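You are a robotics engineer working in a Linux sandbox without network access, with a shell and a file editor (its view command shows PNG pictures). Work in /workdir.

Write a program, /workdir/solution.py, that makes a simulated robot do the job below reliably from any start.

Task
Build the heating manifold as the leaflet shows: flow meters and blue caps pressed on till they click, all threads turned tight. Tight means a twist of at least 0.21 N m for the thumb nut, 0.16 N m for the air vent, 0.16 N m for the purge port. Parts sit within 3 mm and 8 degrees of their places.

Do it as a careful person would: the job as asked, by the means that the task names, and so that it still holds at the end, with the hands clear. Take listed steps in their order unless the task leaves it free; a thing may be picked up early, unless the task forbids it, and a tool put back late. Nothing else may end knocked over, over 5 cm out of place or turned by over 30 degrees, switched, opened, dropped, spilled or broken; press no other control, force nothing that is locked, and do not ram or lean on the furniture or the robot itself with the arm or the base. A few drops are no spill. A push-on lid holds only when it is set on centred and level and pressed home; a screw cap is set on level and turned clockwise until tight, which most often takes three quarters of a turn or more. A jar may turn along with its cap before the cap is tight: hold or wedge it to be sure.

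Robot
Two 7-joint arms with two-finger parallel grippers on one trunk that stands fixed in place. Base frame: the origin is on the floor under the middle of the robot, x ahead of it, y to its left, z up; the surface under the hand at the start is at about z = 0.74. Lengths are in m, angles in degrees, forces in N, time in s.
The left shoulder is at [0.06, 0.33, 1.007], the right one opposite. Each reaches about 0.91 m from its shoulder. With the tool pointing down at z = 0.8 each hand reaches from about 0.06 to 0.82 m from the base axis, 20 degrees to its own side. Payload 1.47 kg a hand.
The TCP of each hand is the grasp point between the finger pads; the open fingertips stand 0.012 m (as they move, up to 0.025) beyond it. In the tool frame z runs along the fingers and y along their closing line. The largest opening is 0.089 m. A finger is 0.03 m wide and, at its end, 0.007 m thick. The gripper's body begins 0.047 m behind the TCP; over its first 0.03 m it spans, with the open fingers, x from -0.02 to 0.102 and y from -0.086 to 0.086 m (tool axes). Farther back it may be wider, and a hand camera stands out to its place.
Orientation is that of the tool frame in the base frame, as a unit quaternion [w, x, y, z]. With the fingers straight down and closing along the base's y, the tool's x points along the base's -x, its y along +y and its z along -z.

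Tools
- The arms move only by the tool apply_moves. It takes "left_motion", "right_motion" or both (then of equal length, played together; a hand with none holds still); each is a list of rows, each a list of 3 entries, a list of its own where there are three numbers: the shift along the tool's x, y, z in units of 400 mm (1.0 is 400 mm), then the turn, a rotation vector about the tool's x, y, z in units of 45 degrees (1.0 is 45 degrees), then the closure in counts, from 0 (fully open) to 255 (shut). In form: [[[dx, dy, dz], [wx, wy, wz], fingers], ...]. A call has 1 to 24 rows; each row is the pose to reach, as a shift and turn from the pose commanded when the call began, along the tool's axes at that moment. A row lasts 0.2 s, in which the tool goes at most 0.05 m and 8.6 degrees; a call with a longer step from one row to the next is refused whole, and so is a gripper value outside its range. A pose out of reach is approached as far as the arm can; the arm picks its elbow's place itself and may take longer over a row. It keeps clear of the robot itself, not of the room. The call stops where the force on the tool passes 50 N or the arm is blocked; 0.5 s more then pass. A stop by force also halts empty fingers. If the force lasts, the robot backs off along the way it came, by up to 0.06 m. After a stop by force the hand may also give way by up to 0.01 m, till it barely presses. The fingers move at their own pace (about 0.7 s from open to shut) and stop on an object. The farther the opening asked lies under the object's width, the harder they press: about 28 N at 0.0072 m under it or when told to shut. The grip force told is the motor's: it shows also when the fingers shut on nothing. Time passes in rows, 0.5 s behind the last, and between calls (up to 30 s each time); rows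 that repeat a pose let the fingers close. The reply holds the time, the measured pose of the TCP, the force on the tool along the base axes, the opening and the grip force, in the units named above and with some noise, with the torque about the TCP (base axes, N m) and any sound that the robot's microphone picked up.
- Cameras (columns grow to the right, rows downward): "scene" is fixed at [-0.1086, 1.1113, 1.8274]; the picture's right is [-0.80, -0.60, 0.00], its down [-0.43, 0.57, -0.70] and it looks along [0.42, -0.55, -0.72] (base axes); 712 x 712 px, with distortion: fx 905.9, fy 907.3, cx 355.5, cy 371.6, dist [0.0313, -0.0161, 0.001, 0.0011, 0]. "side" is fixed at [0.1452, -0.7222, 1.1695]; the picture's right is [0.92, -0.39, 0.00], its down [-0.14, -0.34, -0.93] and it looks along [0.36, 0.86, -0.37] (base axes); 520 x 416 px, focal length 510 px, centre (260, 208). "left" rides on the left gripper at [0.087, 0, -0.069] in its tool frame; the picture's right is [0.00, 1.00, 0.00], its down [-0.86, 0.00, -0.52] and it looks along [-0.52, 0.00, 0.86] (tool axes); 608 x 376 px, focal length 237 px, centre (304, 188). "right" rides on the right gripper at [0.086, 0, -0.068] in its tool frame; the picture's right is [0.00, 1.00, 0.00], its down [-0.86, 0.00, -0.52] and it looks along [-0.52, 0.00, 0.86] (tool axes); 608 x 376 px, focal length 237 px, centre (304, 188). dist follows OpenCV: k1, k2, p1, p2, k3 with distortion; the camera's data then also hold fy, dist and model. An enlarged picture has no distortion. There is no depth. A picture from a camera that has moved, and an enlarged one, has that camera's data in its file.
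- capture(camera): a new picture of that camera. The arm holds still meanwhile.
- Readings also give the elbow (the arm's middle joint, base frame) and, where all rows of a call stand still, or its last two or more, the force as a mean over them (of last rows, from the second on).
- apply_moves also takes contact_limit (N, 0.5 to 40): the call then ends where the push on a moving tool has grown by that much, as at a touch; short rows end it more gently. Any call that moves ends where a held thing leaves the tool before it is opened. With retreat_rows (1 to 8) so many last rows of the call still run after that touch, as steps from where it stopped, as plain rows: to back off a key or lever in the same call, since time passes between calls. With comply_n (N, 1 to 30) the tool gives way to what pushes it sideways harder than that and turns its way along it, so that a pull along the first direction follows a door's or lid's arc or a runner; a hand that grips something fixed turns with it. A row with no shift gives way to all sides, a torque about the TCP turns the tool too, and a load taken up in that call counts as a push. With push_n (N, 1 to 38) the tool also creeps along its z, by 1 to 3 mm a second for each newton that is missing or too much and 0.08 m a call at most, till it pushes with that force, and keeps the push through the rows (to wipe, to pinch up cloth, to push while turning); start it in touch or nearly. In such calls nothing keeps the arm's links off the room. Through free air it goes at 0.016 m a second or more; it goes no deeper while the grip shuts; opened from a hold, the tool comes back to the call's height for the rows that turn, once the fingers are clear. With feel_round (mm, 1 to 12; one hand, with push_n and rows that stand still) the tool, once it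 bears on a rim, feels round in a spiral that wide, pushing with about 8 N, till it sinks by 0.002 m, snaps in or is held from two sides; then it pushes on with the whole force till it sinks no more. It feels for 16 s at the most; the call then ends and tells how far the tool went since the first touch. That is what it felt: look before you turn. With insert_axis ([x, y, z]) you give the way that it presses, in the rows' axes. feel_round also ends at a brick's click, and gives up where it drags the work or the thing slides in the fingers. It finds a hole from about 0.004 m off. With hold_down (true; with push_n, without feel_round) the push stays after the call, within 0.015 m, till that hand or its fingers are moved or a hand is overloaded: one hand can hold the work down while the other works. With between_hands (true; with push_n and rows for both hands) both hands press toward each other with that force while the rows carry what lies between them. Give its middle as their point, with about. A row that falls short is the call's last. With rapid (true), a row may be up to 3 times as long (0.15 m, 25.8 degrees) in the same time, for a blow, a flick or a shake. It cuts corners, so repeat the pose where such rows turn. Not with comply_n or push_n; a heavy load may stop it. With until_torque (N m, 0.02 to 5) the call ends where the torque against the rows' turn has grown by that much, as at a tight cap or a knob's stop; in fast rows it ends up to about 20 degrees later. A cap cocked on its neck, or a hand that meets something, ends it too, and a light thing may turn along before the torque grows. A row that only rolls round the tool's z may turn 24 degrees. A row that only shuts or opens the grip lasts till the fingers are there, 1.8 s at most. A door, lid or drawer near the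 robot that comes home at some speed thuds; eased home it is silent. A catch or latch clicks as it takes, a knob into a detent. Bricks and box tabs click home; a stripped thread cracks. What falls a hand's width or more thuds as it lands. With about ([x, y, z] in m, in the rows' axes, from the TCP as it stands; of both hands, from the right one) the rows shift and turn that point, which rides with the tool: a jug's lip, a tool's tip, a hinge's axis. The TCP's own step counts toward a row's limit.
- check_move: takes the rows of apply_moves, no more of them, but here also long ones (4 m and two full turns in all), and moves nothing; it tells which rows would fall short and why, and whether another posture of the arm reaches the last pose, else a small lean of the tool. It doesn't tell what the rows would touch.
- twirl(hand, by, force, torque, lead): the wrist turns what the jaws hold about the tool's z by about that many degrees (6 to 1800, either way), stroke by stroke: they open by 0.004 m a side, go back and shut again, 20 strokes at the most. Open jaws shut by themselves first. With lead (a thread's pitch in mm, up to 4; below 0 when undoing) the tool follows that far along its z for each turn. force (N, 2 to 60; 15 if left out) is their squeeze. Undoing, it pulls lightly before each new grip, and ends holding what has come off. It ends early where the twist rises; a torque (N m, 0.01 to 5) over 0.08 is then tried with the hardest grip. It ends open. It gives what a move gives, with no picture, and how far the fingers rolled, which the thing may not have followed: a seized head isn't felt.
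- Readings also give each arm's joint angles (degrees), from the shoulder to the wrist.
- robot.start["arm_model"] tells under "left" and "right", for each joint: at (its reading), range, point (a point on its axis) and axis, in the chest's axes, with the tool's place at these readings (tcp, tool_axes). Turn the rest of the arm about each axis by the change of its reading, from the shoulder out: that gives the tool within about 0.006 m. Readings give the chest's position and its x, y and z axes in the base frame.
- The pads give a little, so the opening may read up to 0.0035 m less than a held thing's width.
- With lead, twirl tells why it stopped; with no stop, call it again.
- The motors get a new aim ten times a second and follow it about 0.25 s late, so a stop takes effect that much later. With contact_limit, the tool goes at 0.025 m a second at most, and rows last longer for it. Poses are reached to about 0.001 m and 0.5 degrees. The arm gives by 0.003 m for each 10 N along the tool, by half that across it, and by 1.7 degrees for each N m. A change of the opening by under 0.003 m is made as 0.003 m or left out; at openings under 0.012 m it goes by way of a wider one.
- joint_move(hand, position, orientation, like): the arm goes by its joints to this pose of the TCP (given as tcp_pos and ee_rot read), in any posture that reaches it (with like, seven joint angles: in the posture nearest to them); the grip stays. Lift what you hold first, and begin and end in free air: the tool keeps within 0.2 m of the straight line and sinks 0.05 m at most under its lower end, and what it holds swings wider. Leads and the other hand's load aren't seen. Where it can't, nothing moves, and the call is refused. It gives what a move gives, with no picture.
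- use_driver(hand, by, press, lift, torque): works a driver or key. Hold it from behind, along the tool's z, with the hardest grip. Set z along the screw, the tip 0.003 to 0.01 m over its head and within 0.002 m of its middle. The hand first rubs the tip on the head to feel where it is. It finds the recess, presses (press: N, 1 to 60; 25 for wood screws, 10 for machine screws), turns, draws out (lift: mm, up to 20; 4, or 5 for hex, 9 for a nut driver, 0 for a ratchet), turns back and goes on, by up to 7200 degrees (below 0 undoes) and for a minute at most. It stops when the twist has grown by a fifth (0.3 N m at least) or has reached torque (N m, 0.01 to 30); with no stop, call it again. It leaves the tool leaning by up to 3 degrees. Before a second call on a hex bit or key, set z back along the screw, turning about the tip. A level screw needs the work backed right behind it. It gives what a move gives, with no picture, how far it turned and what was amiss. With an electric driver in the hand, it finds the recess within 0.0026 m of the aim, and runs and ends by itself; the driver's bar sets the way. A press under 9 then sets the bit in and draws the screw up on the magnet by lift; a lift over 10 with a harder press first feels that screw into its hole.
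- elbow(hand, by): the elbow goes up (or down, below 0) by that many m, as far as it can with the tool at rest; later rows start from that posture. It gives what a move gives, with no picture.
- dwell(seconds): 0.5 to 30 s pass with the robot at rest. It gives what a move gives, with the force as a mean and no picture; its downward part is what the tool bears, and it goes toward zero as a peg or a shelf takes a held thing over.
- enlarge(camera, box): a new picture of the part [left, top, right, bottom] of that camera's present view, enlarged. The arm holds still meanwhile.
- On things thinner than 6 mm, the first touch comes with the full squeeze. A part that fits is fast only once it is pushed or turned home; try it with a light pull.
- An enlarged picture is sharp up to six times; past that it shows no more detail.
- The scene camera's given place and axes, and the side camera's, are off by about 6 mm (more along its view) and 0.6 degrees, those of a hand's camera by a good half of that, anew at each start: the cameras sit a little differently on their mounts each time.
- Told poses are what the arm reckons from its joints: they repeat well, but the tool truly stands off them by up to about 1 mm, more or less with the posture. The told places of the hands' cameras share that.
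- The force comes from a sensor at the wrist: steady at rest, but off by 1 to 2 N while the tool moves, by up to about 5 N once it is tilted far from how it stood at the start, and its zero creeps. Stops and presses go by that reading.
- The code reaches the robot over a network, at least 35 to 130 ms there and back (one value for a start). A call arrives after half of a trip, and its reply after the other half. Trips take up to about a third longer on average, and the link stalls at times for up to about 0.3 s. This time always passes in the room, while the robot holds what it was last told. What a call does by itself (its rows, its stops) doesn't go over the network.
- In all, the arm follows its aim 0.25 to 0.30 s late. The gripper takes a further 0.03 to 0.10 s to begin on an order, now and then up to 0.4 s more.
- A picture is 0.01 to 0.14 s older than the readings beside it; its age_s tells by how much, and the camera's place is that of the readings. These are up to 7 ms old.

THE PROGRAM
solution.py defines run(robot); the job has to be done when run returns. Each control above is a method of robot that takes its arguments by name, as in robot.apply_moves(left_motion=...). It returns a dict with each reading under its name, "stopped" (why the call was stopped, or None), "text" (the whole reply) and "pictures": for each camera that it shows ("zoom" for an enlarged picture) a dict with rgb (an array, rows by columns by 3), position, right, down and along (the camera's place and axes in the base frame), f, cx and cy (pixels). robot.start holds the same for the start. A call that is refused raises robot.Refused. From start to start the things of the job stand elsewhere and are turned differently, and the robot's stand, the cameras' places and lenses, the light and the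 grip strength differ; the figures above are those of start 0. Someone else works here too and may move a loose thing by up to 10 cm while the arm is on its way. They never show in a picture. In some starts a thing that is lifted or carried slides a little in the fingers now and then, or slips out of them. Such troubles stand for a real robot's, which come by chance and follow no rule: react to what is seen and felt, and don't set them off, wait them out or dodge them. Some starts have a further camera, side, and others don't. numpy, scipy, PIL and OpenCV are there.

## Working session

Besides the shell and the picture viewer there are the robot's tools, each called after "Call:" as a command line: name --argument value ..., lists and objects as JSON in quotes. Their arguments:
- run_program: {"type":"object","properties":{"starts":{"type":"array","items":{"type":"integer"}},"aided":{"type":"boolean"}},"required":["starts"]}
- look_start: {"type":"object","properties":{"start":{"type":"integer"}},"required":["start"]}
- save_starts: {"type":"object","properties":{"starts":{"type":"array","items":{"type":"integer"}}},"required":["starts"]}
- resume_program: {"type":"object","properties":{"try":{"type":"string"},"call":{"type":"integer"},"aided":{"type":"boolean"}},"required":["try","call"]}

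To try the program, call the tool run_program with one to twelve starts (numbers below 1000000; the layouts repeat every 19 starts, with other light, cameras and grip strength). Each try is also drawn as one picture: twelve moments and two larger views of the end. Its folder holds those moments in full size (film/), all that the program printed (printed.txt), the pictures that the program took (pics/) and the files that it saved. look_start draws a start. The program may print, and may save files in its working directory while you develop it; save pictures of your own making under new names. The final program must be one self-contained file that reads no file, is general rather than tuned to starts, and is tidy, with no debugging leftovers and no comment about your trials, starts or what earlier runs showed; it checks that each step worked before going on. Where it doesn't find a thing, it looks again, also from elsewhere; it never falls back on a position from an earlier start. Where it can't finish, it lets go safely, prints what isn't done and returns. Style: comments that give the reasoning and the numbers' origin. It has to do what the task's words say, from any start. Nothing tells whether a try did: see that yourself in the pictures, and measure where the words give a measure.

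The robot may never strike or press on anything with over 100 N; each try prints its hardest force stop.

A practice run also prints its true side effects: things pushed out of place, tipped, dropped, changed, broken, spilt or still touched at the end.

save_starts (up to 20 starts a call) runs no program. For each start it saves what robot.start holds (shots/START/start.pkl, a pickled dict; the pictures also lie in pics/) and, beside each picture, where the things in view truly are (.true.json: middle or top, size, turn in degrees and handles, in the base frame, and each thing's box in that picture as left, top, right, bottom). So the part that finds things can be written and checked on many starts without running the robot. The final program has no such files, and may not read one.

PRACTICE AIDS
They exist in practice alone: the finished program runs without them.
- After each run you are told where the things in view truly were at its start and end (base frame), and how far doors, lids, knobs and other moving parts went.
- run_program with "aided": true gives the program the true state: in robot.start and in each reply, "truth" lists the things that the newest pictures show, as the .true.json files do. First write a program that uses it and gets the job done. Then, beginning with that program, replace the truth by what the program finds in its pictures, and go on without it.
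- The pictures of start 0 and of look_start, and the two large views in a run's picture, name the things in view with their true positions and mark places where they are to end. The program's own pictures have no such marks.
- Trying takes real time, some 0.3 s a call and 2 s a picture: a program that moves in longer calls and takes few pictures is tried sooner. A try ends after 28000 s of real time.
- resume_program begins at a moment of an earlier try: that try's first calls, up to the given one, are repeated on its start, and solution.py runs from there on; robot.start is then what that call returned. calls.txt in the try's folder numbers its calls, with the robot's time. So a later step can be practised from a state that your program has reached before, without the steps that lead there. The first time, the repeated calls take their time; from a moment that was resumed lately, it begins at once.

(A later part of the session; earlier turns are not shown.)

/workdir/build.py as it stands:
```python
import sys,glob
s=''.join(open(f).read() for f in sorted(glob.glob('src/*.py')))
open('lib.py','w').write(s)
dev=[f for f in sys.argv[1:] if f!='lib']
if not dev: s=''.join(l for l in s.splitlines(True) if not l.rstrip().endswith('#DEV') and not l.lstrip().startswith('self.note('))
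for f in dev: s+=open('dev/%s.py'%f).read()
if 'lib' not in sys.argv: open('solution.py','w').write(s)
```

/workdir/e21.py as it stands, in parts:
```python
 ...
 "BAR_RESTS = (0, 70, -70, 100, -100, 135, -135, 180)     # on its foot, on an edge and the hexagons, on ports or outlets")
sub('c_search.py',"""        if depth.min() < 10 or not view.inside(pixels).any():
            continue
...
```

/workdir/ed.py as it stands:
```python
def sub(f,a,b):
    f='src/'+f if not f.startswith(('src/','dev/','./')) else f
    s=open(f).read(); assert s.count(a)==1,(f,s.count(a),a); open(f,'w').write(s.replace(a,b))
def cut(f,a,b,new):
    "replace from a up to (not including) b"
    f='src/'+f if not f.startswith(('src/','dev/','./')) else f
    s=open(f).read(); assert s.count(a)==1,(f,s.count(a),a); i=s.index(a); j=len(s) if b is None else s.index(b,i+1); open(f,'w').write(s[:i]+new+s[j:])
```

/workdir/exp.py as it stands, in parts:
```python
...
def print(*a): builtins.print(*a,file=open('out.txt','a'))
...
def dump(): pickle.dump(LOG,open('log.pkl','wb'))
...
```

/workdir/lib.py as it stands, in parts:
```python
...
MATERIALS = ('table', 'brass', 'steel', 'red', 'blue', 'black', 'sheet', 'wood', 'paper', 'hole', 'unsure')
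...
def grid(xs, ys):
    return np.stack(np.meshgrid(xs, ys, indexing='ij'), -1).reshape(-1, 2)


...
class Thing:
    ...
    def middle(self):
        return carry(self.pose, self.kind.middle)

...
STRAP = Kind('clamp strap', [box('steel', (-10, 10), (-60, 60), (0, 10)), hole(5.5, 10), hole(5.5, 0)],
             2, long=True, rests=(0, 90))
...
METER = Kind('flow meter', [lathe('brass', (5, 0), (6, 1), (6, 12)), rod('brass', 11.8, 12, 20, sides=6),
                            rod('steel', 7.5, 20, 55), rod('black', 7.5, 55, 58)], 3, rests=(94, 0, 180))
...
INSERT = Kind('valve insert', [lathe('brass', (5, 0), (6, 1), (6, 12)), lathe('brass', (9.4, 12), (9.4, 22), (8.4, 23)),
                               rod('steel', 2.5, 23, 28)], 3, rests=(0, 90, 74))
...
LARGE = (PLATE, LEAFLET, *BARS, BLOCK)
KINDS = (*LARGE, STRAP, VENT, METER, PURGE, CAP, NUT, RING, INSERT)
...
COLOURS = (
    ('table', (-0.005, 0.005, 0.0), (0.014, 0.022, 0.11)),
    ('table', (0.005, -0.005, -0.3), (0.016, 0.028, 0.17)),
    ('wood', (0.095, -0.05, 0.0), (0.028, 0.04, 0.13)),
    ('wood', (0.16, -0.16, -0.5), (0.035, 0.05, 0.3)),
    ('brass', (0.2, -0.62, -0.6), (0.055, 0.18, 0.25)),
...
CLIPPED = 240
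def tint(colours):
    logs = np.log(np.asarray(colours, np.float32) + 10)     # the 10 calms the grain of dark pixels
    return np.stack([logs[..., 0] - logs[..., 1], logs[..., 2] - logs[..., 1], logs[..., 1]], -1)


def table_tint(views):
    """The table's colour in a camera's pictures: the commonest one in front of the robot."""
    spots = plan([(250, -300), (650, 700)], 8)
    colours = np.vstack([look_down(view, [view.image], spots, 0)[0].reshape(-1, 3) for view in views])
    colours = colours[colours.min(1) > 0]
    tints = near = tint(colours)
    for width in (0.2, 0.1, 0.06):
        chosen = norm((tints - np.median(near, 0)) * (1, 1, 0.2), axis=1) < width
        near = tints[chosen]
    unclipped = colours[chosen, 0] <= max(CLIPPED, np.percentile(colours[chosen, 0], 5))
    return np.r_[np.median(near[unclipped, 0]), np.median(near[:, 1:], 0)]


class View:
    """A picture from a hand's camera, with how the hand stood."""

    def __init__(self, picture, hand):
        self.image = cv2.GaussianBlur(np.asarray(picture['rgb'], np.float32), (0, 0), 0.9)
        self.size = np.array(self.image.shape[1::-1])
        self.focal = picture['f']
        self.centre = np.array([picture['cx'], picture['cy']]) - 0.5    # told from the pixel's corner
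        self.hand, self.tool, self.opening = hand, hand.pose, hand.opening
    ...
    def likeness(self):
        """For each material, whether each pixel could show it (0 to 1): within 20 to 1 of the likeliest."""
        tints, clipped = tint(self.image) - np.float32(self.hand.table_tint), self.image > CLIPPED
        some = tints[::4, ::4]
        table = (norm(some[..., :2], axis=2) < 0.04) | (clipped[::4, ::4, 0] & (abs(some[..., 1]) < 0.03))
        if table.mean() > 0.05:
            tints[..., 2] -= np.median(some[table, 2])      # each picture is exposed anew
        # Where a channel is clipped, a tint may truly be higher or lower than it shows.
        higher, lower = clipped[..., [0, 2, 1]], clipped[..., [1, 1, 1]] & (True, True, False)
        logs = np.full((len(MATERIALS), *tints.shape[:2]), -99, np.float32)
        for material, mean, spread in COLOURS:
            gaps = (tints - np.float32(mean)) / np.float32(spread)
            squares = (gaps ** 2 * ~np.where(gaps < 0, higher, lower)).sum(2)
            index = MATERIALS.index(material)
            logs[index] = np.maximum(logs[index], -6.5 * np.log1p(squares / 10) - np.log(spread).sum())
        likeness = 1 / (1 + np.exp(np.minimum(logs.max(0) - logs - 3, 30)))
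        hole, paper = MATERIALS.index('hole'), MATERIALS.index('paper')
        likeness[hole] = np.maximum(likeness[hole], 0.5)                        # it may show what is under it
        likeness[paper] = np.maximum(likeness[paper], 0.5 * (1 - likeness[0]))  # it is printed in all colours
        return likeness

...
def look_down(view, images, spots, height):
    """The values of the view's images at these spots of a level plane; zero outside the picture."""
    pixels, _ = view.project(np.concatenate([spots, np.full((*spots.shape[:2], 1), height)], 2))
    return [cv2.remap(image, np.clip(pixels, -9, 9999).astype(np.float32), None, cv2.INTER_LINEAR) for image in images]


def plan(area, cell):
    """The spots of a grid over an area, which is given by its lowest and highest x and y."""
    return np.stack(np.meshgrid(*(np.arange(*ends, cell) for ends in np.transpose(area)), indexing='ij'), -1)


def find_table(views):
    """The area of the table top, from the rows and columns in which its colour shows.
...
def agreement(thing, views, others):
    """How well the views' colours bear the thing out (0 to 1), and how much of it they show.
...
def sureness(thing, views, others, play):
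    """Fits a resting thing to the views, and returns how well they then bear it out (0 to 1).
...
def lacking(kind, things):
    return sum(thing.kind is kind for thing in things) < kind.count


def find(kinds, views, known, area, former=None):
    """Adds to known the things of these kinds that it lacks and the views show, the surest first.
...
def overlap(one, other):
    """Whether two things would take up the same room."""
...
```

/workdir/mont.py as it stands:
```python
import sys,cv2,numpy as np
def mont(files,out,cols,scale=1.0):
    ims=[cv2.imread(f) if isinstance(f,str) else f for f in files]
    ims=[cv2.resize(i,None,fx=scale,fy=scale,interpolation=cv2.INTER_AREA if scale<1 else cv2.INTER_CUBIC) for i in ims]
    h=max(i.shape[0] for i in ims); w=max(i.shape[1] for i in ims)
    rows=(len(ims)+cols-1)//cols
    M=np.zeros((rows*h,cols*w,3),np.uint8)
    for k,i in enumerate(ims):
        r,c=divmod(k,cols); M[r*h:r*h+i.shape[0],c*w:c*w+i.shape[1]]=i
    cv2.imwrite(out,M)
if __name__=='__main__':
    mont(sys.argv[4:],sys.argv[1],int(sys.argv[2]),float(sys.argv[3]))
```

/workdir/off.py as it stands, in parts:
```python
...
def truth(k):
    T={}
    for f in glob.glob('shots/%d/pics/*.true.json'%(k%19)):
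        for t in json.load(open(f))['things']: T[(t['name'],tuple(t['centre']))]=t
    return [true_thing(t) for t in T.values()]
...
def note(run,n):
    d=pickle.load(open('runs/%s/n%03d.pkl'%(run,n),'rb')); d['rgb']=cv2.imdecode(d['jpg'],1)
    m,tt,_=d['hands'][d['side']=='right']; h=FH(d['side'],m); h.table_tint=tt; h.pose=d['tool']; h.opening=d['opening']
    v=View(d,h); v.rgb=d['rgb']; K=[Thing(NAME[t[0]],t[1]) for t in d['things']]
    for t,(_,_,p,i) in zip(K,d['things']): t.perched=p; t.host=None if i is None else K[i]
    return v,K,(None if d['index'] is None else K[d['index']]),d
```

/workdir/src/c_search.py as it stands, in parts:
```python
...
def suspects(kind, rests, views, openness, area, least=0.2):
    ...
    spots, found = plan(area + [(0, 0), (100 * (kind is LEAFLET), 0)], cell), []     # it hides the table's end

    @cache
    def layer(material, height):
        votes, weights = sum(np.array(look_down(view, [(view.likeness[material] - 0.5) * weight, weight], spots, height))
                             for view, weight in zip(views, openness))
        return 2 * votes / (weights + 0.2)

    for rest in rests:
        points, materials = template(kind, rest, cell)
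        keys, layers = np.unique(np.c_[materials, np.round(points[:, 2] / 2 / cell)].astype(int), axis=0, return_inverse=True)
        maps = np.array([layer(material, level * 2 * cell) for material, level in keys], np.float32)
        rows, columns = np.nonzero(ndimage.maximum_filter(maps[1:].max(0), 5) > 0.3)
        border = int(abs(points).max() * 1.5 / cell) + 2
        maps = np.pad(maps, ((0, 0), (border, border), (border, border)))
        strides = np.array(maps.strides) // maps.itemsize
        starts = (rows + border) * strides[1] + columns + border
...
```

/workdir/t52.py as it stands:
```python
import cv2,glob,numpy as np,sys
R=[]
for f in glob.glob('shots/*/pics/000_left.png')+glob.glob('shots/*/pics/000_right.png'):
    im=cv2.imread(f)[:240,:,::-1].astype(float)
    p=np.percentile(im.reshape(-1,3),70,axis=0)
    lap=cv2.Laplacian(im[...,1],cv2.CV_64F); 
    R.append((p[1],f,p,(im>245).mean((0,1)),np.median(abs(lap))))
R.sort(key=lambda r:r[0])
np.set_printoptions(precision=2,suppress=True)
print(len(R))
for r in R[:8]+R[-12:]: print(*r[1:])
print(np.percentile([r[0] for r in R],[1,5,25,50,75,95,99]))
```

Call:
save_starts --starts '[3060,3061,3062,3063,3064,3065,3066,3067,3068,3069,3070,3071,3072,3073,3074,3075,3076,3077,3078,3079]'

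```text
shots/3060: start.pkl, pics/000_scene.true.json, pics/000_right.true.json, pics/000_left.true.json, pics/000_side.true.json
shots/3061: start.pkl, pics/000_scene.true.json, pics/000_right.true.json, pics/000_left.true.json, pics/000_side.true.json
shots/3062: start.pkl, pics/000_scene.true.json, pics/000_right.true.json, pics/000_left.true.json, pics/000_side.true.json
shots/3063: start.pkl, pics/000_scene.true.json, pics/000_right.true.json, pics/000_left.true.json, pics/000_side.true.json
shots/3064: start.pkl, pics/000_scene.true.json, pics/000_right.true.json, pics/000_left.true.json, pics/000_side.true.json
shots/3065: start.pkl, pics/000_scene.true.json, pics/000_right.true.json, pics/000_left.true.json, pics/000_side.true.json
shots/3066: start.pkl, pics/000_scene.true.json, pics/000_right.true.json, pics/000_left.true.json, pics/000_side.true.json
shots/3067: start.pkl, pics/000_scene.true.json, pics/000_right.true.json, pics/000_left.true.json, pics/000_side.true.json
shots/3068: start.pkl, pics/000_scene.true.json, pics/000_right.true.json, pics/000_left.true.json, pics/000_side.true.json
shots/3069: start.pkl, pics/000_scene.true.json, pics/000_right.true.json, pics/000_left.true.json, pics/000_side.true.json
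shots/3070: start.pkl, pics/000_scene.true.json, pics/000_right.true.json, pics/000_left.true.json, pics/000_side.true.json
shots/3071: start.pkl, pics/000_scene.true.json, pics/000_right.true.json, pics/000_left.true.json, pics/000_side.true.json
shots/3072: start.pkl, pics/000_scene.true.json, pics/000_right.true.json, pics/000_left.true.json, pics/000_side.true.json
shots/3073: start.pkl, pics/000_scene.true.json, pics/000_right.true.json, pics/000_left.true.json, pics/000_side.true.json
shots/3074: start.pkl, pics/000_scene.true.json, pics/000_right.true.json, pics/000_left.true.json, pics/000_side.true.json
shots/3075: start.pkl, pics/000_scene.true.json, pics/000_right.true.json, pics/000_left.true.json, pics/000_side.true.json
shots/3076: start.pkl, pics/000_scene.true.json, pics/000_right.true.json, pics/000_left.true.json, pics/000_side.true.json
shots/3077: start.pkl, pics/000_scene.true.json, pics/000_right.true.json, pics/000_left.true.json, pics/000_side.true.json
shots/3078: start.pkl, pics/000_scene.true.json, pics/000_right.true.json, pics/000_left.true.json, pics/000_side.true.json
shots/3079: start.pkl, pics/000_scene.true.json, pics/000_right.true.json, pics/000_left.true.json, pics/000_side.true.json
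```

```bash
cd /workdir; python3 t52.py
```

```text
318
shots/2031/pics/000_left.png [157. 133. 107.] [0. 0. 0.] 4.0
shots/3021/pics/000_right.png [158. 134.  98.] [0. 0. 0.] 5.0
shots/3065/pics/000_right.png [150. 136. 106.] [0. 0. 0.] 5.0
shots/2010/pics/000_left.png [168. 143. 106.] [0. 0. 0.] 3.0
shots/2056/pics/000_right.png [170. 143. 103.] [0. 0. 0.] 2.0
shots/3000/pics/000_right.png [175. 144. 105.] [0. 0. 0.] 3.0
shots/3061/pics/000_right.png [175. 145. 105.] [0. 0. 0.] 3.0
shots/2029/pics/000_right.png [166. 145. 107.] [0. 0. 0.] 2.0
shots/3049/pics/000_left.png [238. 205. 158.] [0.15 0.02 0.02] 3.0
shots/2027/pics/000_left.png [248. 206. 159.] [0.34 0.01 0.01] 3.0
shots/1/pics/000_left.png [254. 206. 152.] [0.47 0.03 0.02] 3.0
shots/2005/pics/000_left.png [235. 207. 162.] [0.09 0.02 0.02] 2.0
shots/3/pics/000_left.png [253. 208. 136.] [0.4  0.04 0.01] 4.0
shots/3007/pics/000_left.png [231. 208. 159.] [0.15 0.02 0.02] 6.0
shots/3066/pics/000_right.png [242. 209. 160.] [0.25 0.03 0.01] 5.0
shots/3025/pics/000_right.png [239. 211. 161.] [0.21 0.01 0.01] 5.0
shots/2028/pics/000_left.png [252. 213. 159.] [0.37 0.   0.  ] 3.0
shots/3017/pics/000_left.png [253. 219. 166.] [0.42 0.04 0.02] 3.0
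shots/2022/pics/000_left.png [242. 219. 176.] [0.25 0.06 0.03] 3.0
shots/3056/pics/000_left.png [255. 248. 206.] [0.55 0.33 0.03] 5.0
[143.   149.   162.   173.   183.75 204.   212.66]
```

```bash
cd /workdir
cat > t53.py <<'EOF'
from off import *
V=[note('043_start100',n)[0] for n in range(3,7)]
spots = plan([(250, -300), (650, 700)], 4)
c=np.vstack([look_down(v,[v.image],spots,0)[0].reshape(-1,3) for v in V]); c=c[c.min(1)>0]
out=[]
for ch in (0,1):
    h=np.histogram2d(c[:,ch],c[:,2],bins=256,range=[[0,256],[0,256]])[0][::-1]
    out.append(cv2.resize((np.log1p(h)/np.log1p(30)*255).clip(0,255).astype(np.uint8),None,fx=3,fy=3,interpolation=cv2.INTER_NEAREST))
top=cv2.cvtColor(np.hstack(out),cv2.COLOR_GRAY2BGR)
ims=[]
for n in range(19,140):
    v,K,t,d=note('043_start100',n)
    if d['side']=='left' and d['tag']=='examine': ims.append(cv2.resize(v.rgb[:,:,::-1],(384,237)))
ims=ims[:8]
cv2.imwrite('v/a.png',np.vstack([top,np.hstack(ims[:4]),np.hstack(ims[4:8])]))
EOF
python3 t53.py
```

```text
(no output)
```

View /workdir/v/a.png

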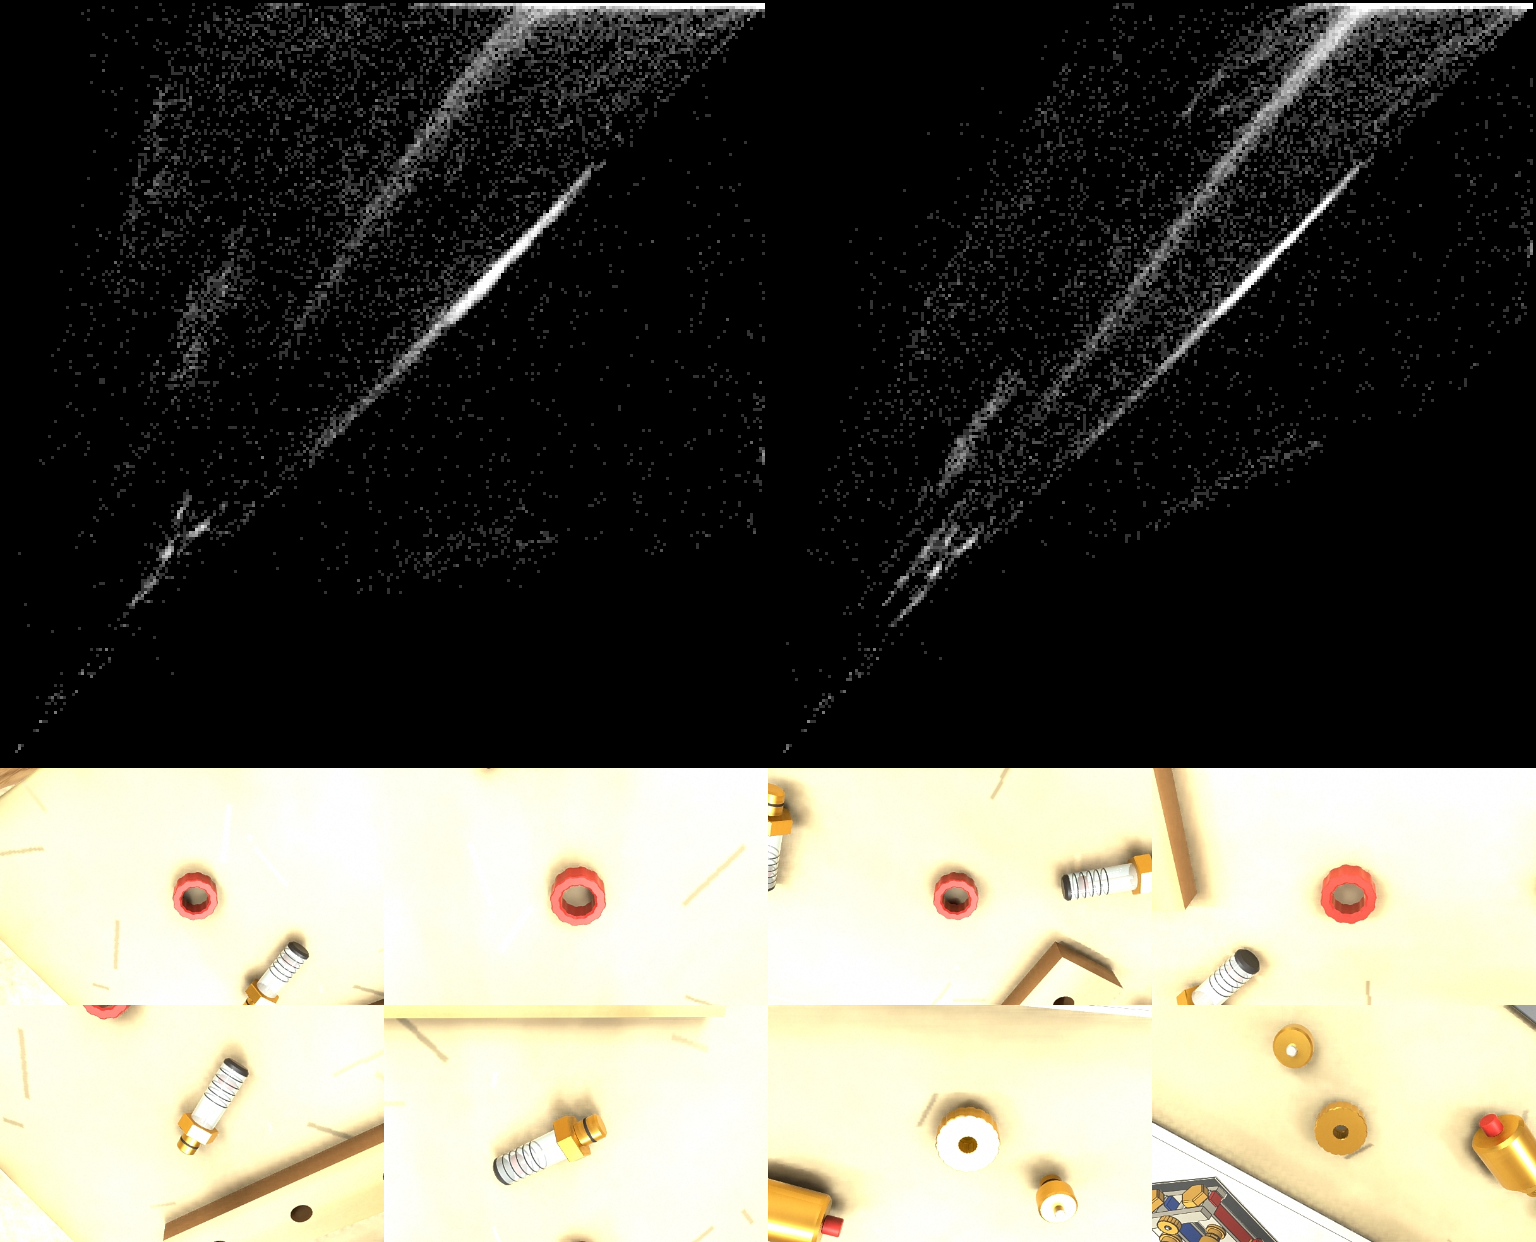

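```bash
cd /workdir; cp -r src src_bak_ctx9; python3 build.py lib; cp lib.py lib_old.py; cat ed.py; cat > e23.py <<'EOF'
from ed import *
cut('c_fit','def table_tint(views):','class View:','''def like_table(colours, red, blue):
    """Whether colours could be the table's, which has these two tints, and how bright it then is.

    A bright camera clips the table's red and even its green, so its blue tells the brightness.
    """
    expected = np.minimum((colours[..., 2:] + 10) * np.exp([red - blue, -blue, 0]) - 10, 255)
    return norm((tint(expected) - tint(colours))[..., :2], axis=-1) < 0.03, np.log(colours[..., 2] + 10) - blue


def table_tint(views):
    """The table's colour in a camera's pictures: the one that explains most of what is in front of the robot."""
    spots = plan([(250, -300), (650, 700)], 10)
    colours = np.vstack([look_down(view, [view.image], spots, 0)[0].reshape(-1, 3) for view in views])
    colours = colours[colours.min(1) > 0]
    best = max(grid(np.arange(-0.05, 0.35, 0.015), np.arange(-0.5, -0.05, 0.015)),
               key=lambda tints: like_table(colours, *tints)[0].sum())
    for _ in range(3):
        table, brightness = like_table(colours, *best)
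        unclipped = table & (brightness <= max(np.log(CLIPPED + 10) - best[0], np.percentile(brightness[table], 3)))
        best = np.median(tint(colours[unclipped])[:, :2], 0)
    return np.r_[best, np.median(brightness[table])]


''')
cut('c_fit',"        some = tints[::4, ::4]","            index = MATERIALS.index(material)",'''        table, brightness = like_table(self.image[::4, ::4], *self.hand.table_tint[:2])
        brightness -= self.hand.table_tint[2]
        table &= ~clipped[::4, ::4, 2] & (brightness < 0.35)
        if table.mean() > 0.05:
            tints[..., 2] -= np.median(brightness[table])       # each picture is exposed anew
        logs = np.full((len(MATERIALS), *tints.shape[:2]), -99, np.float32)
        for material, mean, spread in COLOURS:
            gaps, weights = tints - np.float32(mean), np.float32(spread) ** -2
            # A clipped channel is truly brighter than it shows: by as much as suits the material best.
            greener = (gaps[..., 1] * weights[1] - gaps[..., 2] * weights[2]) / weights[1:].sum()
            greener = np.maximum(np.maximum(greener, -gaps[..., 2] * clipped[..., 2]), 0) * clipped[..., 1]
            gaps += greener[..., None] * np.float32([-1, -1, 1])
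            gaps[..., :2] *= (gaps[..., :2] > 0) | ~clipped[..., ::2]
''')
sub('c_fit',"np.maximum(logs[index], -6.5 * np.log1p(squares / 10) - np.log(spread).sum())","np.maximum(logs[index], -6.5 * np.log1p(gaps ** 2 @ weights / 10) - ~clipped @ np.log(np.float32(spread)))")
EOF
python3 e23.py; sed -n 25,115p src/c_fit.py
```

```text
def sub(f,a,b):
    f='src/'+f if not f.startswith(('src/','dev/','./')) else f
    s=open(f).read(); assert s.count(a)==1,(f,s.count(a),a); open(f,'w').write(s.replace(a,b))
def cut(f,a,b,new):
    "replace from a up to (not including) b"
    f='src/'+f if not f.startswith(('src/','dev/','./')) else f
    s=open(f).read(); assert s.count(a)==1,(f,s.count(a),a); i=s.index(a); j=len(s) if b is None else s.index(b,i+1); open(f,'w').write(s[:i]+new+s[j:])

def tint(colours):
    logs = np.log(np.asarray(colours, np.float32) + 10)     # the 10 calms the grain of dark pixels
    return np.stack([logs[..., 0] - logs[..., 1], logs[..., 2] - logs[..., 1], logs[..., 1]], -1)


def table_tint(views):
    """The table's colour in a camera's pictures: the commonest one in front of the robot."""
    spots = plan([(250, -300), (650, 700)], 8)
    colours = np.vstack([look_down(view, [view.image], spots, 0)[0].reshape(-1, 3) for view in views])
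    colours = colours[colours.min(1) > 0]
    tints = near = tint(colours)
    for width in (0.2, 0.1, 0.06):
        chosen = norm((tints - np.median(near, 0)) * (1, 1, 0.2), axis=1) < width
        near = tints[chosen]
    unclipped = colours[chosen, 0] <= max(CLIPPED, np.percentile(colours[chosen, 0], 5))
    return np.r_[np.median(near[unclipped, 0]), np.median(near[:, 1:], 0)]


class View:
    """A picture from a hand's camera, with how the hand stood."""

    def __init__(self, picture, hand):
        self.image = cv2.GaussianBlur(np.asarray(picture['rgb'], np.float32), (0, 0), 0.9)
        self.size = np.array(self.image.shape[1::-1])
        self.focal = picture['f']
        self.centre = np.array([picture['cx'], picture['cy']]) - 0.5    # told from the pixel's corner
        self.hand, self.tool, self.opening = hand, hand.pose, hand.opening

    @property
    def camera(self):
        return self.tool @ self.hand.mount

    @property
    def fingers(self):
        return fingers(self.tool, self.opening)

    def project(self, points):
        """Pixels and depths of points."""
        local = carry(inv(self.camera), points)
        depth = np.maximum(local[..., 2], 1.0)
        return local[..., :2] / depth[..., None] * self.focal + self.centre, depth

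    def inside(self, pixels, margin=0):
        return ((pixels >= margin) & (pixels <= self.size - 1 - margin)).all(-1)

    def cover(self, things, margin=0):
        """For each material, the pixels that solids of it cover, hidden or not."""
        masks = np.zeros((len(MATERIALS), *self.image.shape[:2]), np.uint8)
        for thing in things:
            for solid in thing.kind.solids:
                pixels, depth = self.project(carry(thing.pose, solid.corners))
                if depth.min() > 5:
                    hull = cv2.convexHull(pixels.astype(np.int32))
                    cv2.fillConvexPoly(masks[solid.material], hull, 1)
                    cv2.polylines(masks[solid.material], [hull], True, 1, int(2 * margin * self.focal / depth.mean()) + 1)
        return masks

    @cached_property
    def likeness(self):
        """For each material, whether each pixel could show it (0 to 1): within 20 to 1 of the likeliest."""
        tints, clipped = tint(self.image) - np.float32(self.hand.table_tint), self.image > CLIPPED
        some = tints[::4, ::4]
        table = (norm(some[..., :2], axis=2) < 0.04) | (clipped[::4, ::4, 0] & (abs(some[..., 1]) < 0.03))
        if table.mean() > 0.05:
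            tints[..., 2] -= np.median(some[table, 2])      # each picture is exposed anew
        # Where a channel is clipped, a tint may truly be higher or lower than it shows.
        higher, lower = clipped[..., [0, 2, 1]], clipped[..., [1, 1, 1]] & (True, True, False)
        logs = np.full((len(MATERIALS), *tints.shape[:2]), -99, np.float32)
        for material, mean, spread in COLOURS:
            gaps = (tints - np.float32(mean)) / np.float32(spread)
            squares = (gaps ** 2 * ~np.where(gaps < 0, higher, lower)).sum(2)
            index = MATERIALS.index(material)
            logs[index] = np.maximum(logs[index], -6.5 * np.log1p(squares / 10) - np.log(spread).sum())
        likeness = 1 / (1 + np.exp(np.minimum(logs.max(0) - logs - 3, 30)))
        hole, paper = MATERIALS.index('hole'), MATERIALS.index('paper')
        likeness[hole] = np.maximum(likeness[hole], 0.5)                        # it may show what is under it
        likeness[paper] = np.maximum(likeness[paper], 0.5 * (1 - likeness[0]))  # it is printed in all colours
        return likeness

    def cast(self, pixels, things):
        camera = self.camera
        rays = np.c_[(pixels - self.centre) / self.focal, np.ones(len(pixels))] @ camera[:3, :3].T
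        return cast(camera[:3, 3], rays, things)

    def outline(self, things, others):
        """Points along the things' visible edges between materials, their normals in the picture,
        and which of them border on the table."""
        points, normals, owners = [], [], []
        for thing in things:
            for solid in thing.kind.solids:Traceback (most recent call last):
  File "/workdir/e23.py", line 2, in <module>
    cut('c_fit','def table_tint(views):','class View:','''def like_table(colours, red, blue):
    ~~~^^^^^^^^^^^^^^^^^^^^^^^^^^^^^^^^^^^^^^^^^^^^^^^^^^^^^^^^^^^^^^^^^^^^^^^^^^^^^^^^^^^^^^
        """Whether colours could be the table's, which has these two tints, and how bright it then is.
        ^^^^^^^^^^^^^^^^^^^^^^^^^^^^^^^^^^^^^^^^^^^^^^^^^^^^^^^^^^^^^^^^^^^^^^^^^^^^^^^^^^^^^^^^^^^^^^
    ...<20 lines>...
    
    
    ''')
    ^^^^
  File "/workdir/ed.py", line 7, in cut
    s=open(f).read(); assert s.count(a)==1,(f,s.count(a),a); i=s.index(a); j=len(s) if b is None else s.index(b,i+1); open(f,'w').write(s[:i]+new+s[j:])
      ~~~~^^^
FileNotFoundError: [Errno 2] No such file or directory: 'src/c_fit'
```

```bash
cd /workdir; sed -i "s/'c_fit'/'c_fit.py'/" e23.py; python3 e23.py; cat > t54.py <<'EOF'
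# old vs new: tints, surveys and close looks on logged runs
from off import *
import lib_old as O
def views(run):
    first=int(open('runs/%s/out.txt'%run).readline().split()[2][1:])
    N=[note(run,n) for n in range(first,first+10)]; H={}
    for v,_,_,d in N: v.hand=H.setdefault(d['side'],v.hand)
    return H,[n[0] for n in N]
if __name__=='__main__':
  for run in sys.argv[1:]:
    H,V=views(run); t0=time.time(); s=''
    for side,h in H.items():
        old=h.table_tint; h.table_tint=table_tint([v for v in V[2:] if v.hand is h]); s+=' %s>%s'%(np.round(old,3),h.table_tint.round(3))
    t1=time.time()
    area=find_table(V[2:]); K=[]
    find(LARGE,V,K,area); find(KINDS,V[2:],K,area)
    print(run,s,'%.1f'%(t1-t0),area.ravel(),len(K),open('runs/%s/out.txt'%run).readlines()[1].split()[2:],[(t.kind.name[-5:],round(float(t.dbg),2)) for t in sorted(K,key=lambda t:t.dbg)[:4]],[k.name for k in KINDS if lacking(k,K)],flush=True)
    pickle.dump([(t.kind.name,t.pose,t.dbg) for t in K],open('runs/%s/new.pkl'%run,'wb'))
EOF
export OMP_NUM_THREADS=1 OPENBLAS_NUM_THREADS=1
(python3 t54.py 043_start10{0,1,2,3,4,5} > o1.txt 2>&1 &) ; sleep 3; python3 t54.py 043_start1{06,07,08,09,10,11} > o2.txt 2>&1; sleep 15; cat o1.txt o2.txt
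```

```text
043_start100  [ 0.02 -0.1   5.58]>[ 0.11 -0.26  5.71] [ 0.16 -0.27  5.21]>[ 0.16 -0.27  5.21] 0.6 [ 180. -340.  920.  925.] 16 ['11', '0.26'] [('n bar', 0.42), ('e cap', 0.42), ('b nut', 0.48), ('plate', 0.49)] ['leaflet', 'clamp strap', 'flow meter', 'valve insert']
043_start101  [ 0.17 -0.32  5.25]>[ 0.17 -0.32  5.25] [ 0.18 -0.32  5.22]>[ 0.18 -0.32  5.21] 0.5 [ 180. -390.  900.  780.] 24 ['24', '0.38'] [('n bar', 0.39), ('meter', 0.44), ('nsert', 0.45), ('strap', 0.46)] []
043_start102  [ 0.11 -0.24  5.22]>[ 0.11 -0.24  5.22] [ 0.13 -0.26  5.24]>[ 0.13 -0.26  5.24] 0.6 [ 180. -340.  915.  830.] 23 ['23', '0.46'] [('y bar', 0.46), ('aflet', 0.47), ('n bar', 0.48), (' port', 0.55)] ['valve insert']
043_start103  [ 0.11 -0.22  5.33]>[ 0.12 -0.22  5.33] [ 0.1  -0.22  5.22]>[ 0.1  -0.22  5.21] 0.5 [ 180. -340.  905.  830.] 23 ['23', '0.37'] [('n bar', 0.37), ('aflet', 0.44), ('y bar', 0.45), ('block', 0.5)] ['valve insert']
043_start104  [ 0.09 -0.25  5.28]>[ 0.09 -0.25  5.26] [ 0.13 -0.27  5.22]>[ 0.13 -0.27  5.2 ] 0.5 [ 180. -340.  905.  830.] 24 ['24', '0.37'] [('n bar', 0.37), ('e cap', 0.47), ('y bar', 0.47), ('nsert', 0.5)] []
043_start105  [ 0.16 -0.25  5.24]>[ 0.16 -0.25  5.24] [ 0.13 -0.26  5.27]>[ 0.13 -0.26  5.27] 0.5 [ 180. -440.  905.  730.] 24 ['24', '0.44'] [('strap', 0.43), (' port', 0.5), ('aflet', 0.51), ('n bar', 0.52)] []
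043_start106  [ 0.15 -0.25  5.19]>[ 0.15 -0.24  5.19] [ 0.13 -0.25  5.2 ]>[ 0.13 -0.25  5.19] 0.5 [ 180. -340.  905.  830.] 24 ['24', '0.43'] [('aflet', 0.43), ('n bar', 0.51), (' port', 0.52), ('y bar', 0.52)] []
043_start107  [ 0.15 -0.28  5.22]>[ 0.15 -0.29  5.2 ] [ 0.14 -0.27  5.19]>[ 0.14 -0.27  5.18] 0.6 [ 180. -340.  915.  830.] 24 ['24', '0.42'] [('n bar', 0.42), ('y bar', 0.46), ('aflet', 0.52), (' port', 0.52)] []
043_start108  [ 0.12 -0.23  5.31]>[ 0.12 -0.23  5.31] [ 0.11 -0.24  5.18]>[ 0.11 -0.24  5.17] 0.5 [ 180. -290.  900.  880.] 24 ['24', '0.44'] [('y bar', 0.44), ('n bar', 0.48), ('aflet', 0.52), (' port', 0.54)] []
043_start109  [ 0.04 -0.19  5.18]>[ 0.04 -0.19  5.17] [ 0.06 -0.2   5.18]>[ 0.06 -0.2   5.18] 0.5 [ 180. -290.  905.  880.] 24 ['24', '0.43'] [('n bar', 0.43), (' port', 0.48), ('y bar', 0.49), ('aflet', 0.5)] []
043_start110  [ 0.17 -0.26  5.34]>[ 0.17 -0.26  5.34] [ 0.13 -0.24  5.27]>[ 0.13 -0.24  5.27] 0.6 [ 180. -290.  910.  880.] 24 ['24', '0.43'] [('y bar', 0.43), ('n bar', 0.44), (' port', 0.46), ('aflet', 0.46)] []
043_start111  [ 0.16 -0.27  5.3 ]>[ 0.16 -0.28  5.29] [ 0.17 -0.3   5.2 ]>[ 0.17 -0.3   5.19] 0.5 [ 180. -390.  900.  780.] 24 ['24', '0.47'] [('y bar', 0.47), ('n bar', 0.48), ('aflet', 0.49), (' port', 0.54)] []
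```

```bash
cd /workdir; cat > t55.py <<'EOF'
from t54 import *
H,V=views('043_start100')
for side,h in H.items(): h.table_tint=table_tint([v for v in V[2:] if v.hand is h])
PAL=np.array([(150,150,90),(255,180,0),(255,255,255),(255,0,0),(0,0,255),(0,0,0),(90,90,120),(140,70,20),(200,100,200),(0,120,0),(0,0,0)],float)
ims=[]
for v in V[2:6]:
    L=v.likeness
    ims.append(np.hstack([v.rgb[:,:,::-1],np.stack([L[1],L[0],L[2]],-1)[...,::-1]*255,np.stack([L[7],L[8],L[5]],-1)[...,::-1]*255]))
cv2.imwrite('v/a.png',np.vstack(ims))
K=[Thing(NAME[a],b) for a,b,c in pickle.load(open('runs/043_start100/new.pkl','rb'))]
for t in truth(5):
    if t.kind in (STRAP,METER,INSERT): print(t.kind.name,t.middle,agreement(t,V[2:],[k for k in K if not overlap(k,t)]),sureness(t,V[2:],[k for k in K if not overlap(k,t)],6),t.middle)
print([(k.kind.name,k.middle.round().tolist()) for k in K])
EOF
python3 t55.py
```

```text
clamp strap [324. 306.   5.] (np.float64(0.8259538809022766), np.float64(2.976449275362319)) 0.5499217512625656 [322.94 305.06   5.  ]
clamp strap [335. 135.   5.] (np.float64(0.8327991338666876), np.float64(2.168005385829696)) 0.5684041422165416 [336.23 136.58   5.  ]
valve insert [ 401. -184.   14.] (np.float64(0.7376591413980587), np.float64(2.0)) 0.6453817460325513 [ 402.98 -183.79   14.  ]
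valve insert [617. 157.  14.] (np.float64(0.6817043771531818), np.float64(2.061946902654867)) 0.4204605384414955 [616.63 156.67  14.  ]
valve insert [ 358. -254.   14.] (np.float64(0.8054511422350071), np.float64(2.0)) 0.6114164132556752 [ 359.56 -253.51   14.  ]
flow meter [533.   782.     9.57] (np.float64(0.7393329237498499), np.float64(2.0)) 0.6746747186731079 [532.24 779.66   9.57]
flow meter [387.   669.     9.57] (np.float64(0.8029329151944704), np.float64(1.0)) 0.6781662455405422 [386.88 666.94   9.57]
[('wooden block', [437.0, -90.0, 9.0]), ('wooden block', [434.0, 579.0, 9.0]), ('supply bar', [503.0, 479.0, 24.0]), ('back plate', [474.0, 242.0, 37.0]), ('return bar', [439.0, 3.0, 24.0]), ('lock ring', [373.0, 745.0, 6.0]), ('lock ring', [553.0, 677.0, 6.0]), ('lock ring', [442.0, 424.0, 6.0]), ('valve cap', [414.0, -284.0, 16.0]), ('valve cap', [616.0, -226.0, 16.0]), ('thumb nut', [621.0, 362.0, 7.0]), ('clamp strap', [336.0, 137.0, 5.0]), ('purge port', [495.0, -170.0, 13.0]), ('air vent', [611.0, 297.0, 15.0]), ('thumb nut', [647.0, 200.0, 7.0]), ('valve cap', [626.0, -29.0, 16.0])][ WARN:0@1.712] global loadsave.cpp:1063 imwrite_ Unsupported depth image for selected encoder is fallbacked to CV_8U.
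```

View /workdir/v/a.png

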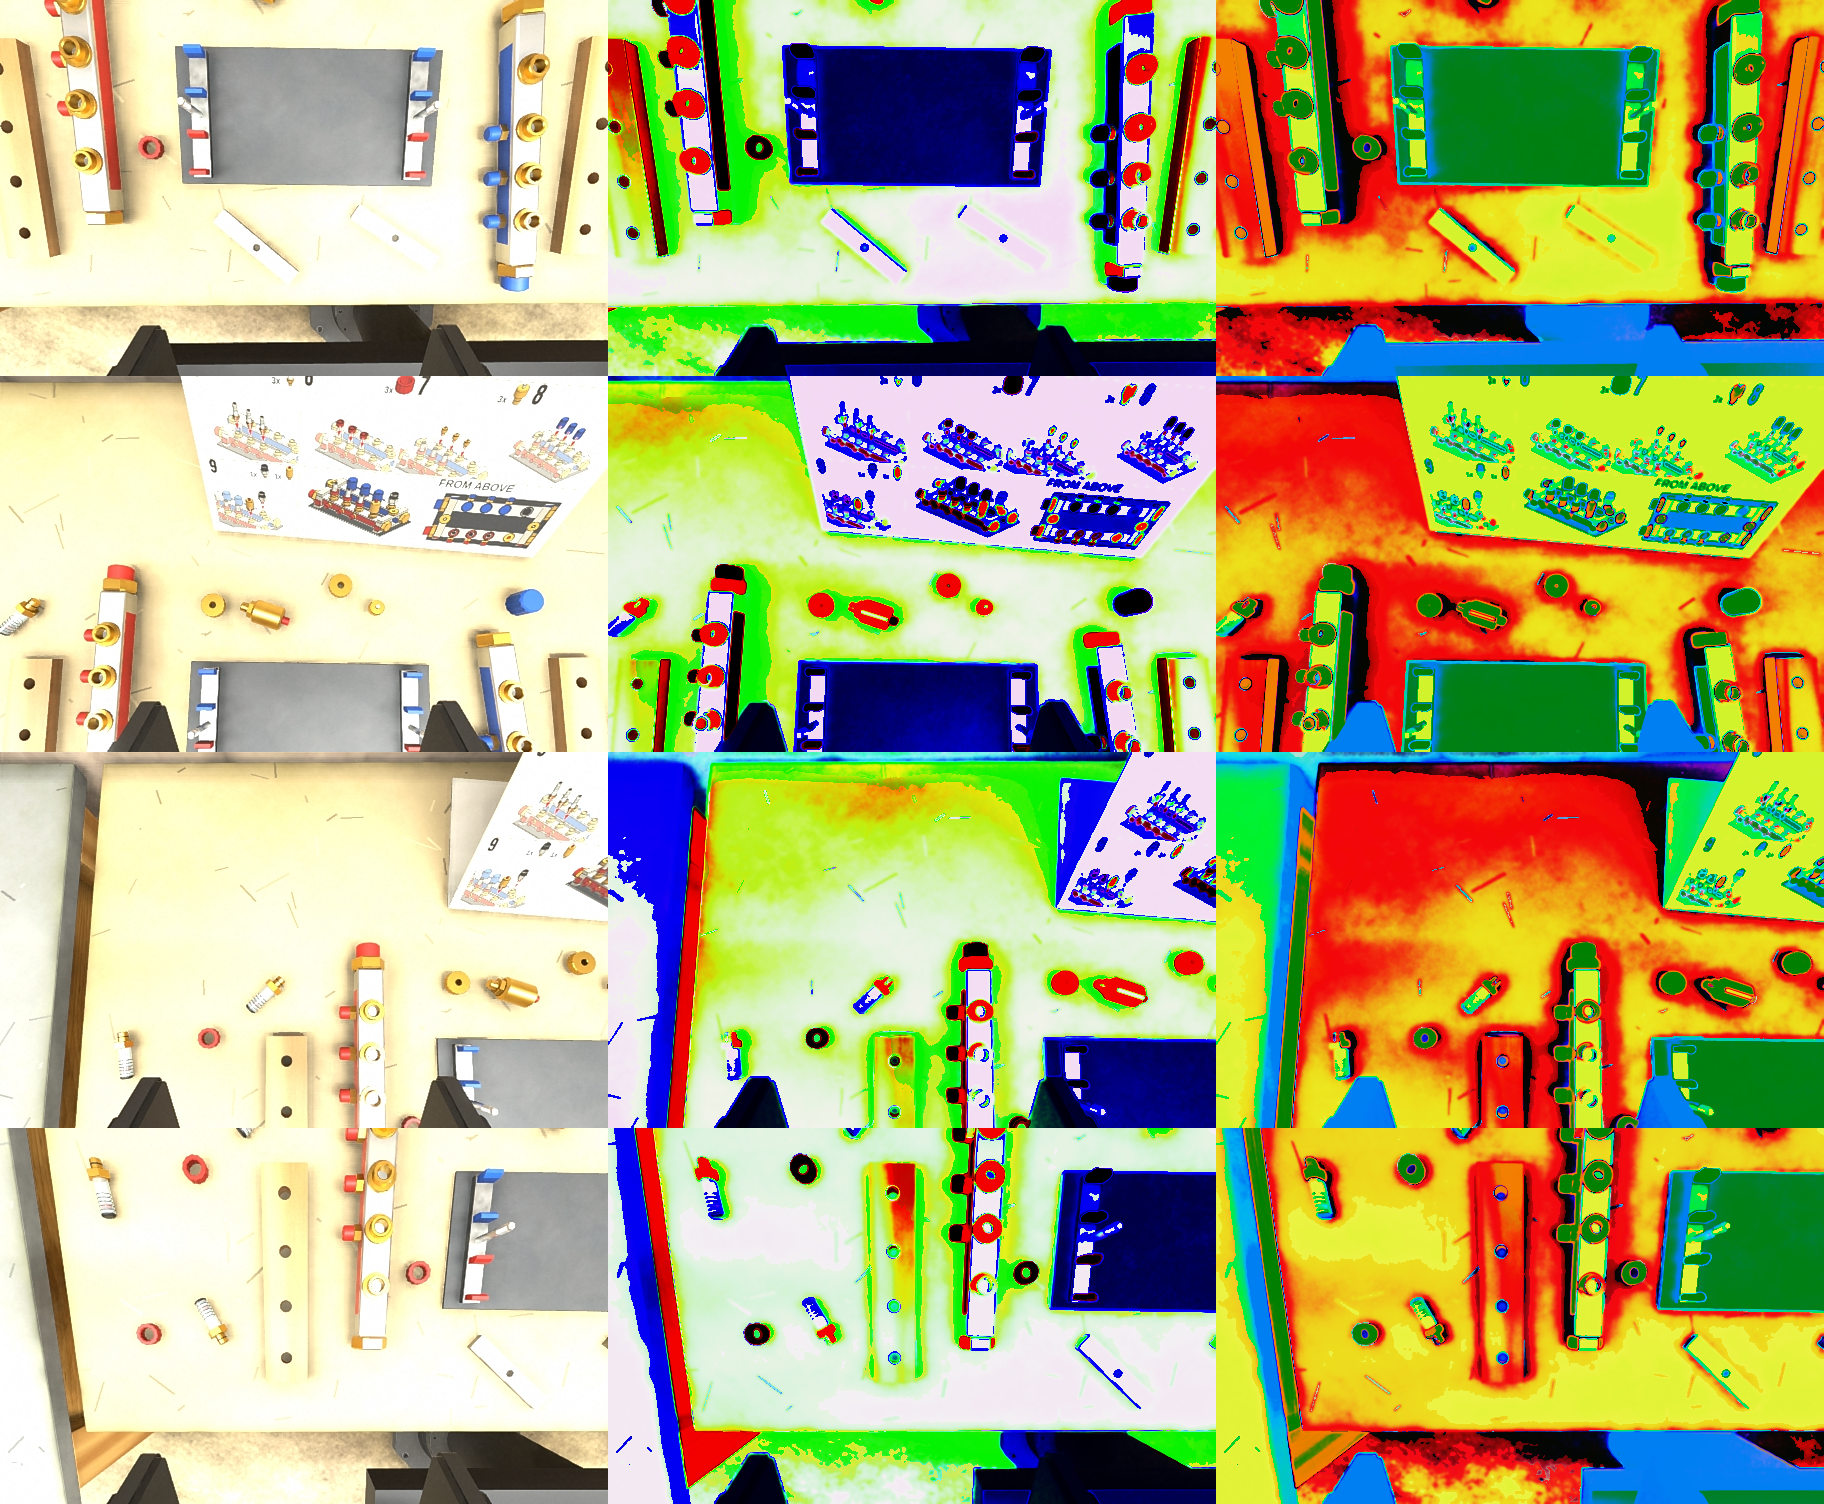

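```bash
cd /workdir; cat > e24.py <<'EOF'
from ed import *
cut('c_search.py',"    @cache\n    def layer(material, height):","    for rest in rests:",'''    @cache
    def layer(material, height):
        """From -1 to 1; a pixel that could just as well show the table tells nothing."""
        images = [view.likeness[material] * (1 - 0.5 * view.likeness[0] * bool(material)) - 0.5 for view in views]
        votes, weights = sum(np.array(look_down(view, [image * weight, weight], spots, height))
                             for view, image, weight in zip(views, images, openness))
        return 2 * votes / (weights + 0.2)

''')
EOF
python3 e24.py; export OMP_NUM_THREADS=1 OPENBLAS_NUM_THREADS=1
(python3 t54.py 043_start10{0,1,2,3,4,5} > o1.txt 2>&1 &) ; sleep 3; python3 t54.py 043_start1{06,07,08,09,10,11} > o2.txt 2>&1; sleep 15; cat o1.txt o2.txt | cut -c 1-14,120-
```

```text
043_start100  25.] 24 ['11', '0.26'] [('n bar', 0.42), ('e cap', 0.42), ('nsert', 0.44), ('aflet', 0.45)] []
043_start101  80.] 24 ['24', '0.38'] [('n bar', 0.39), ('meter', 0.44), ('nsert', 0.45), ('strap', 0.46)] []
043_start102  30.] 24 ['23', '0.46'] [('y bar', 0.46), ('aflet', 0.47), ('n bar', 0.48), (' port', 0.54)] []
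043_start103  30.] 24 ['23', '0.37'] [('n bar', 0.37), ('aflet', 0.44), ('y bar', 0.45), ('block', 0.5)] []
043_start104  30.] 24 ['24', '0.37'] [('n bar', 0.37), ('e cap', 0.47), ('y bar', 0.47), ('nsert', 0.5)] []
043_start105  30.] 24 ['24', '0.44'] [('strap', 0.43), (' port', 0.5), ('aflet', 0.51), ('n bar', 0.52)] []
043_start106  30.] 24 ['24', '0.43'] [('aflet', 0.43), ('n bar', 0.51), (' port', 0.52), ('y bar', 0.52)] []
043_start107  30.] 24 ['24', '0.42'] [('n bar', 0.42), ('y bar', 0.46), ('aflet', 0.52), (' port', 0.52)] []
043_start108  80.] 24 ['24', '0.44'] [('y bar', 0.44), ('n bar', 0.48), ('aflet', 0.52), (' port', 0.54)] []
043_start109  80.] 24 ['24', '0.43'] [('n bar', 0.43), (' port', 0.48), ('y bar', 0.49), ('aflet', 0.5)] []
043_start110  80.] 24 ['24', '0.43'] [('y bar', 0.43), ('n bar', 0.44), (' port', 0.46), ('aflet', 0.46)] []
043_start111  80.] 24 ['24', '0.47'] [('y bar', 0.47), ('n bar', 0.48), ('aflet', 0.49), (' port', 0.54)] []
```

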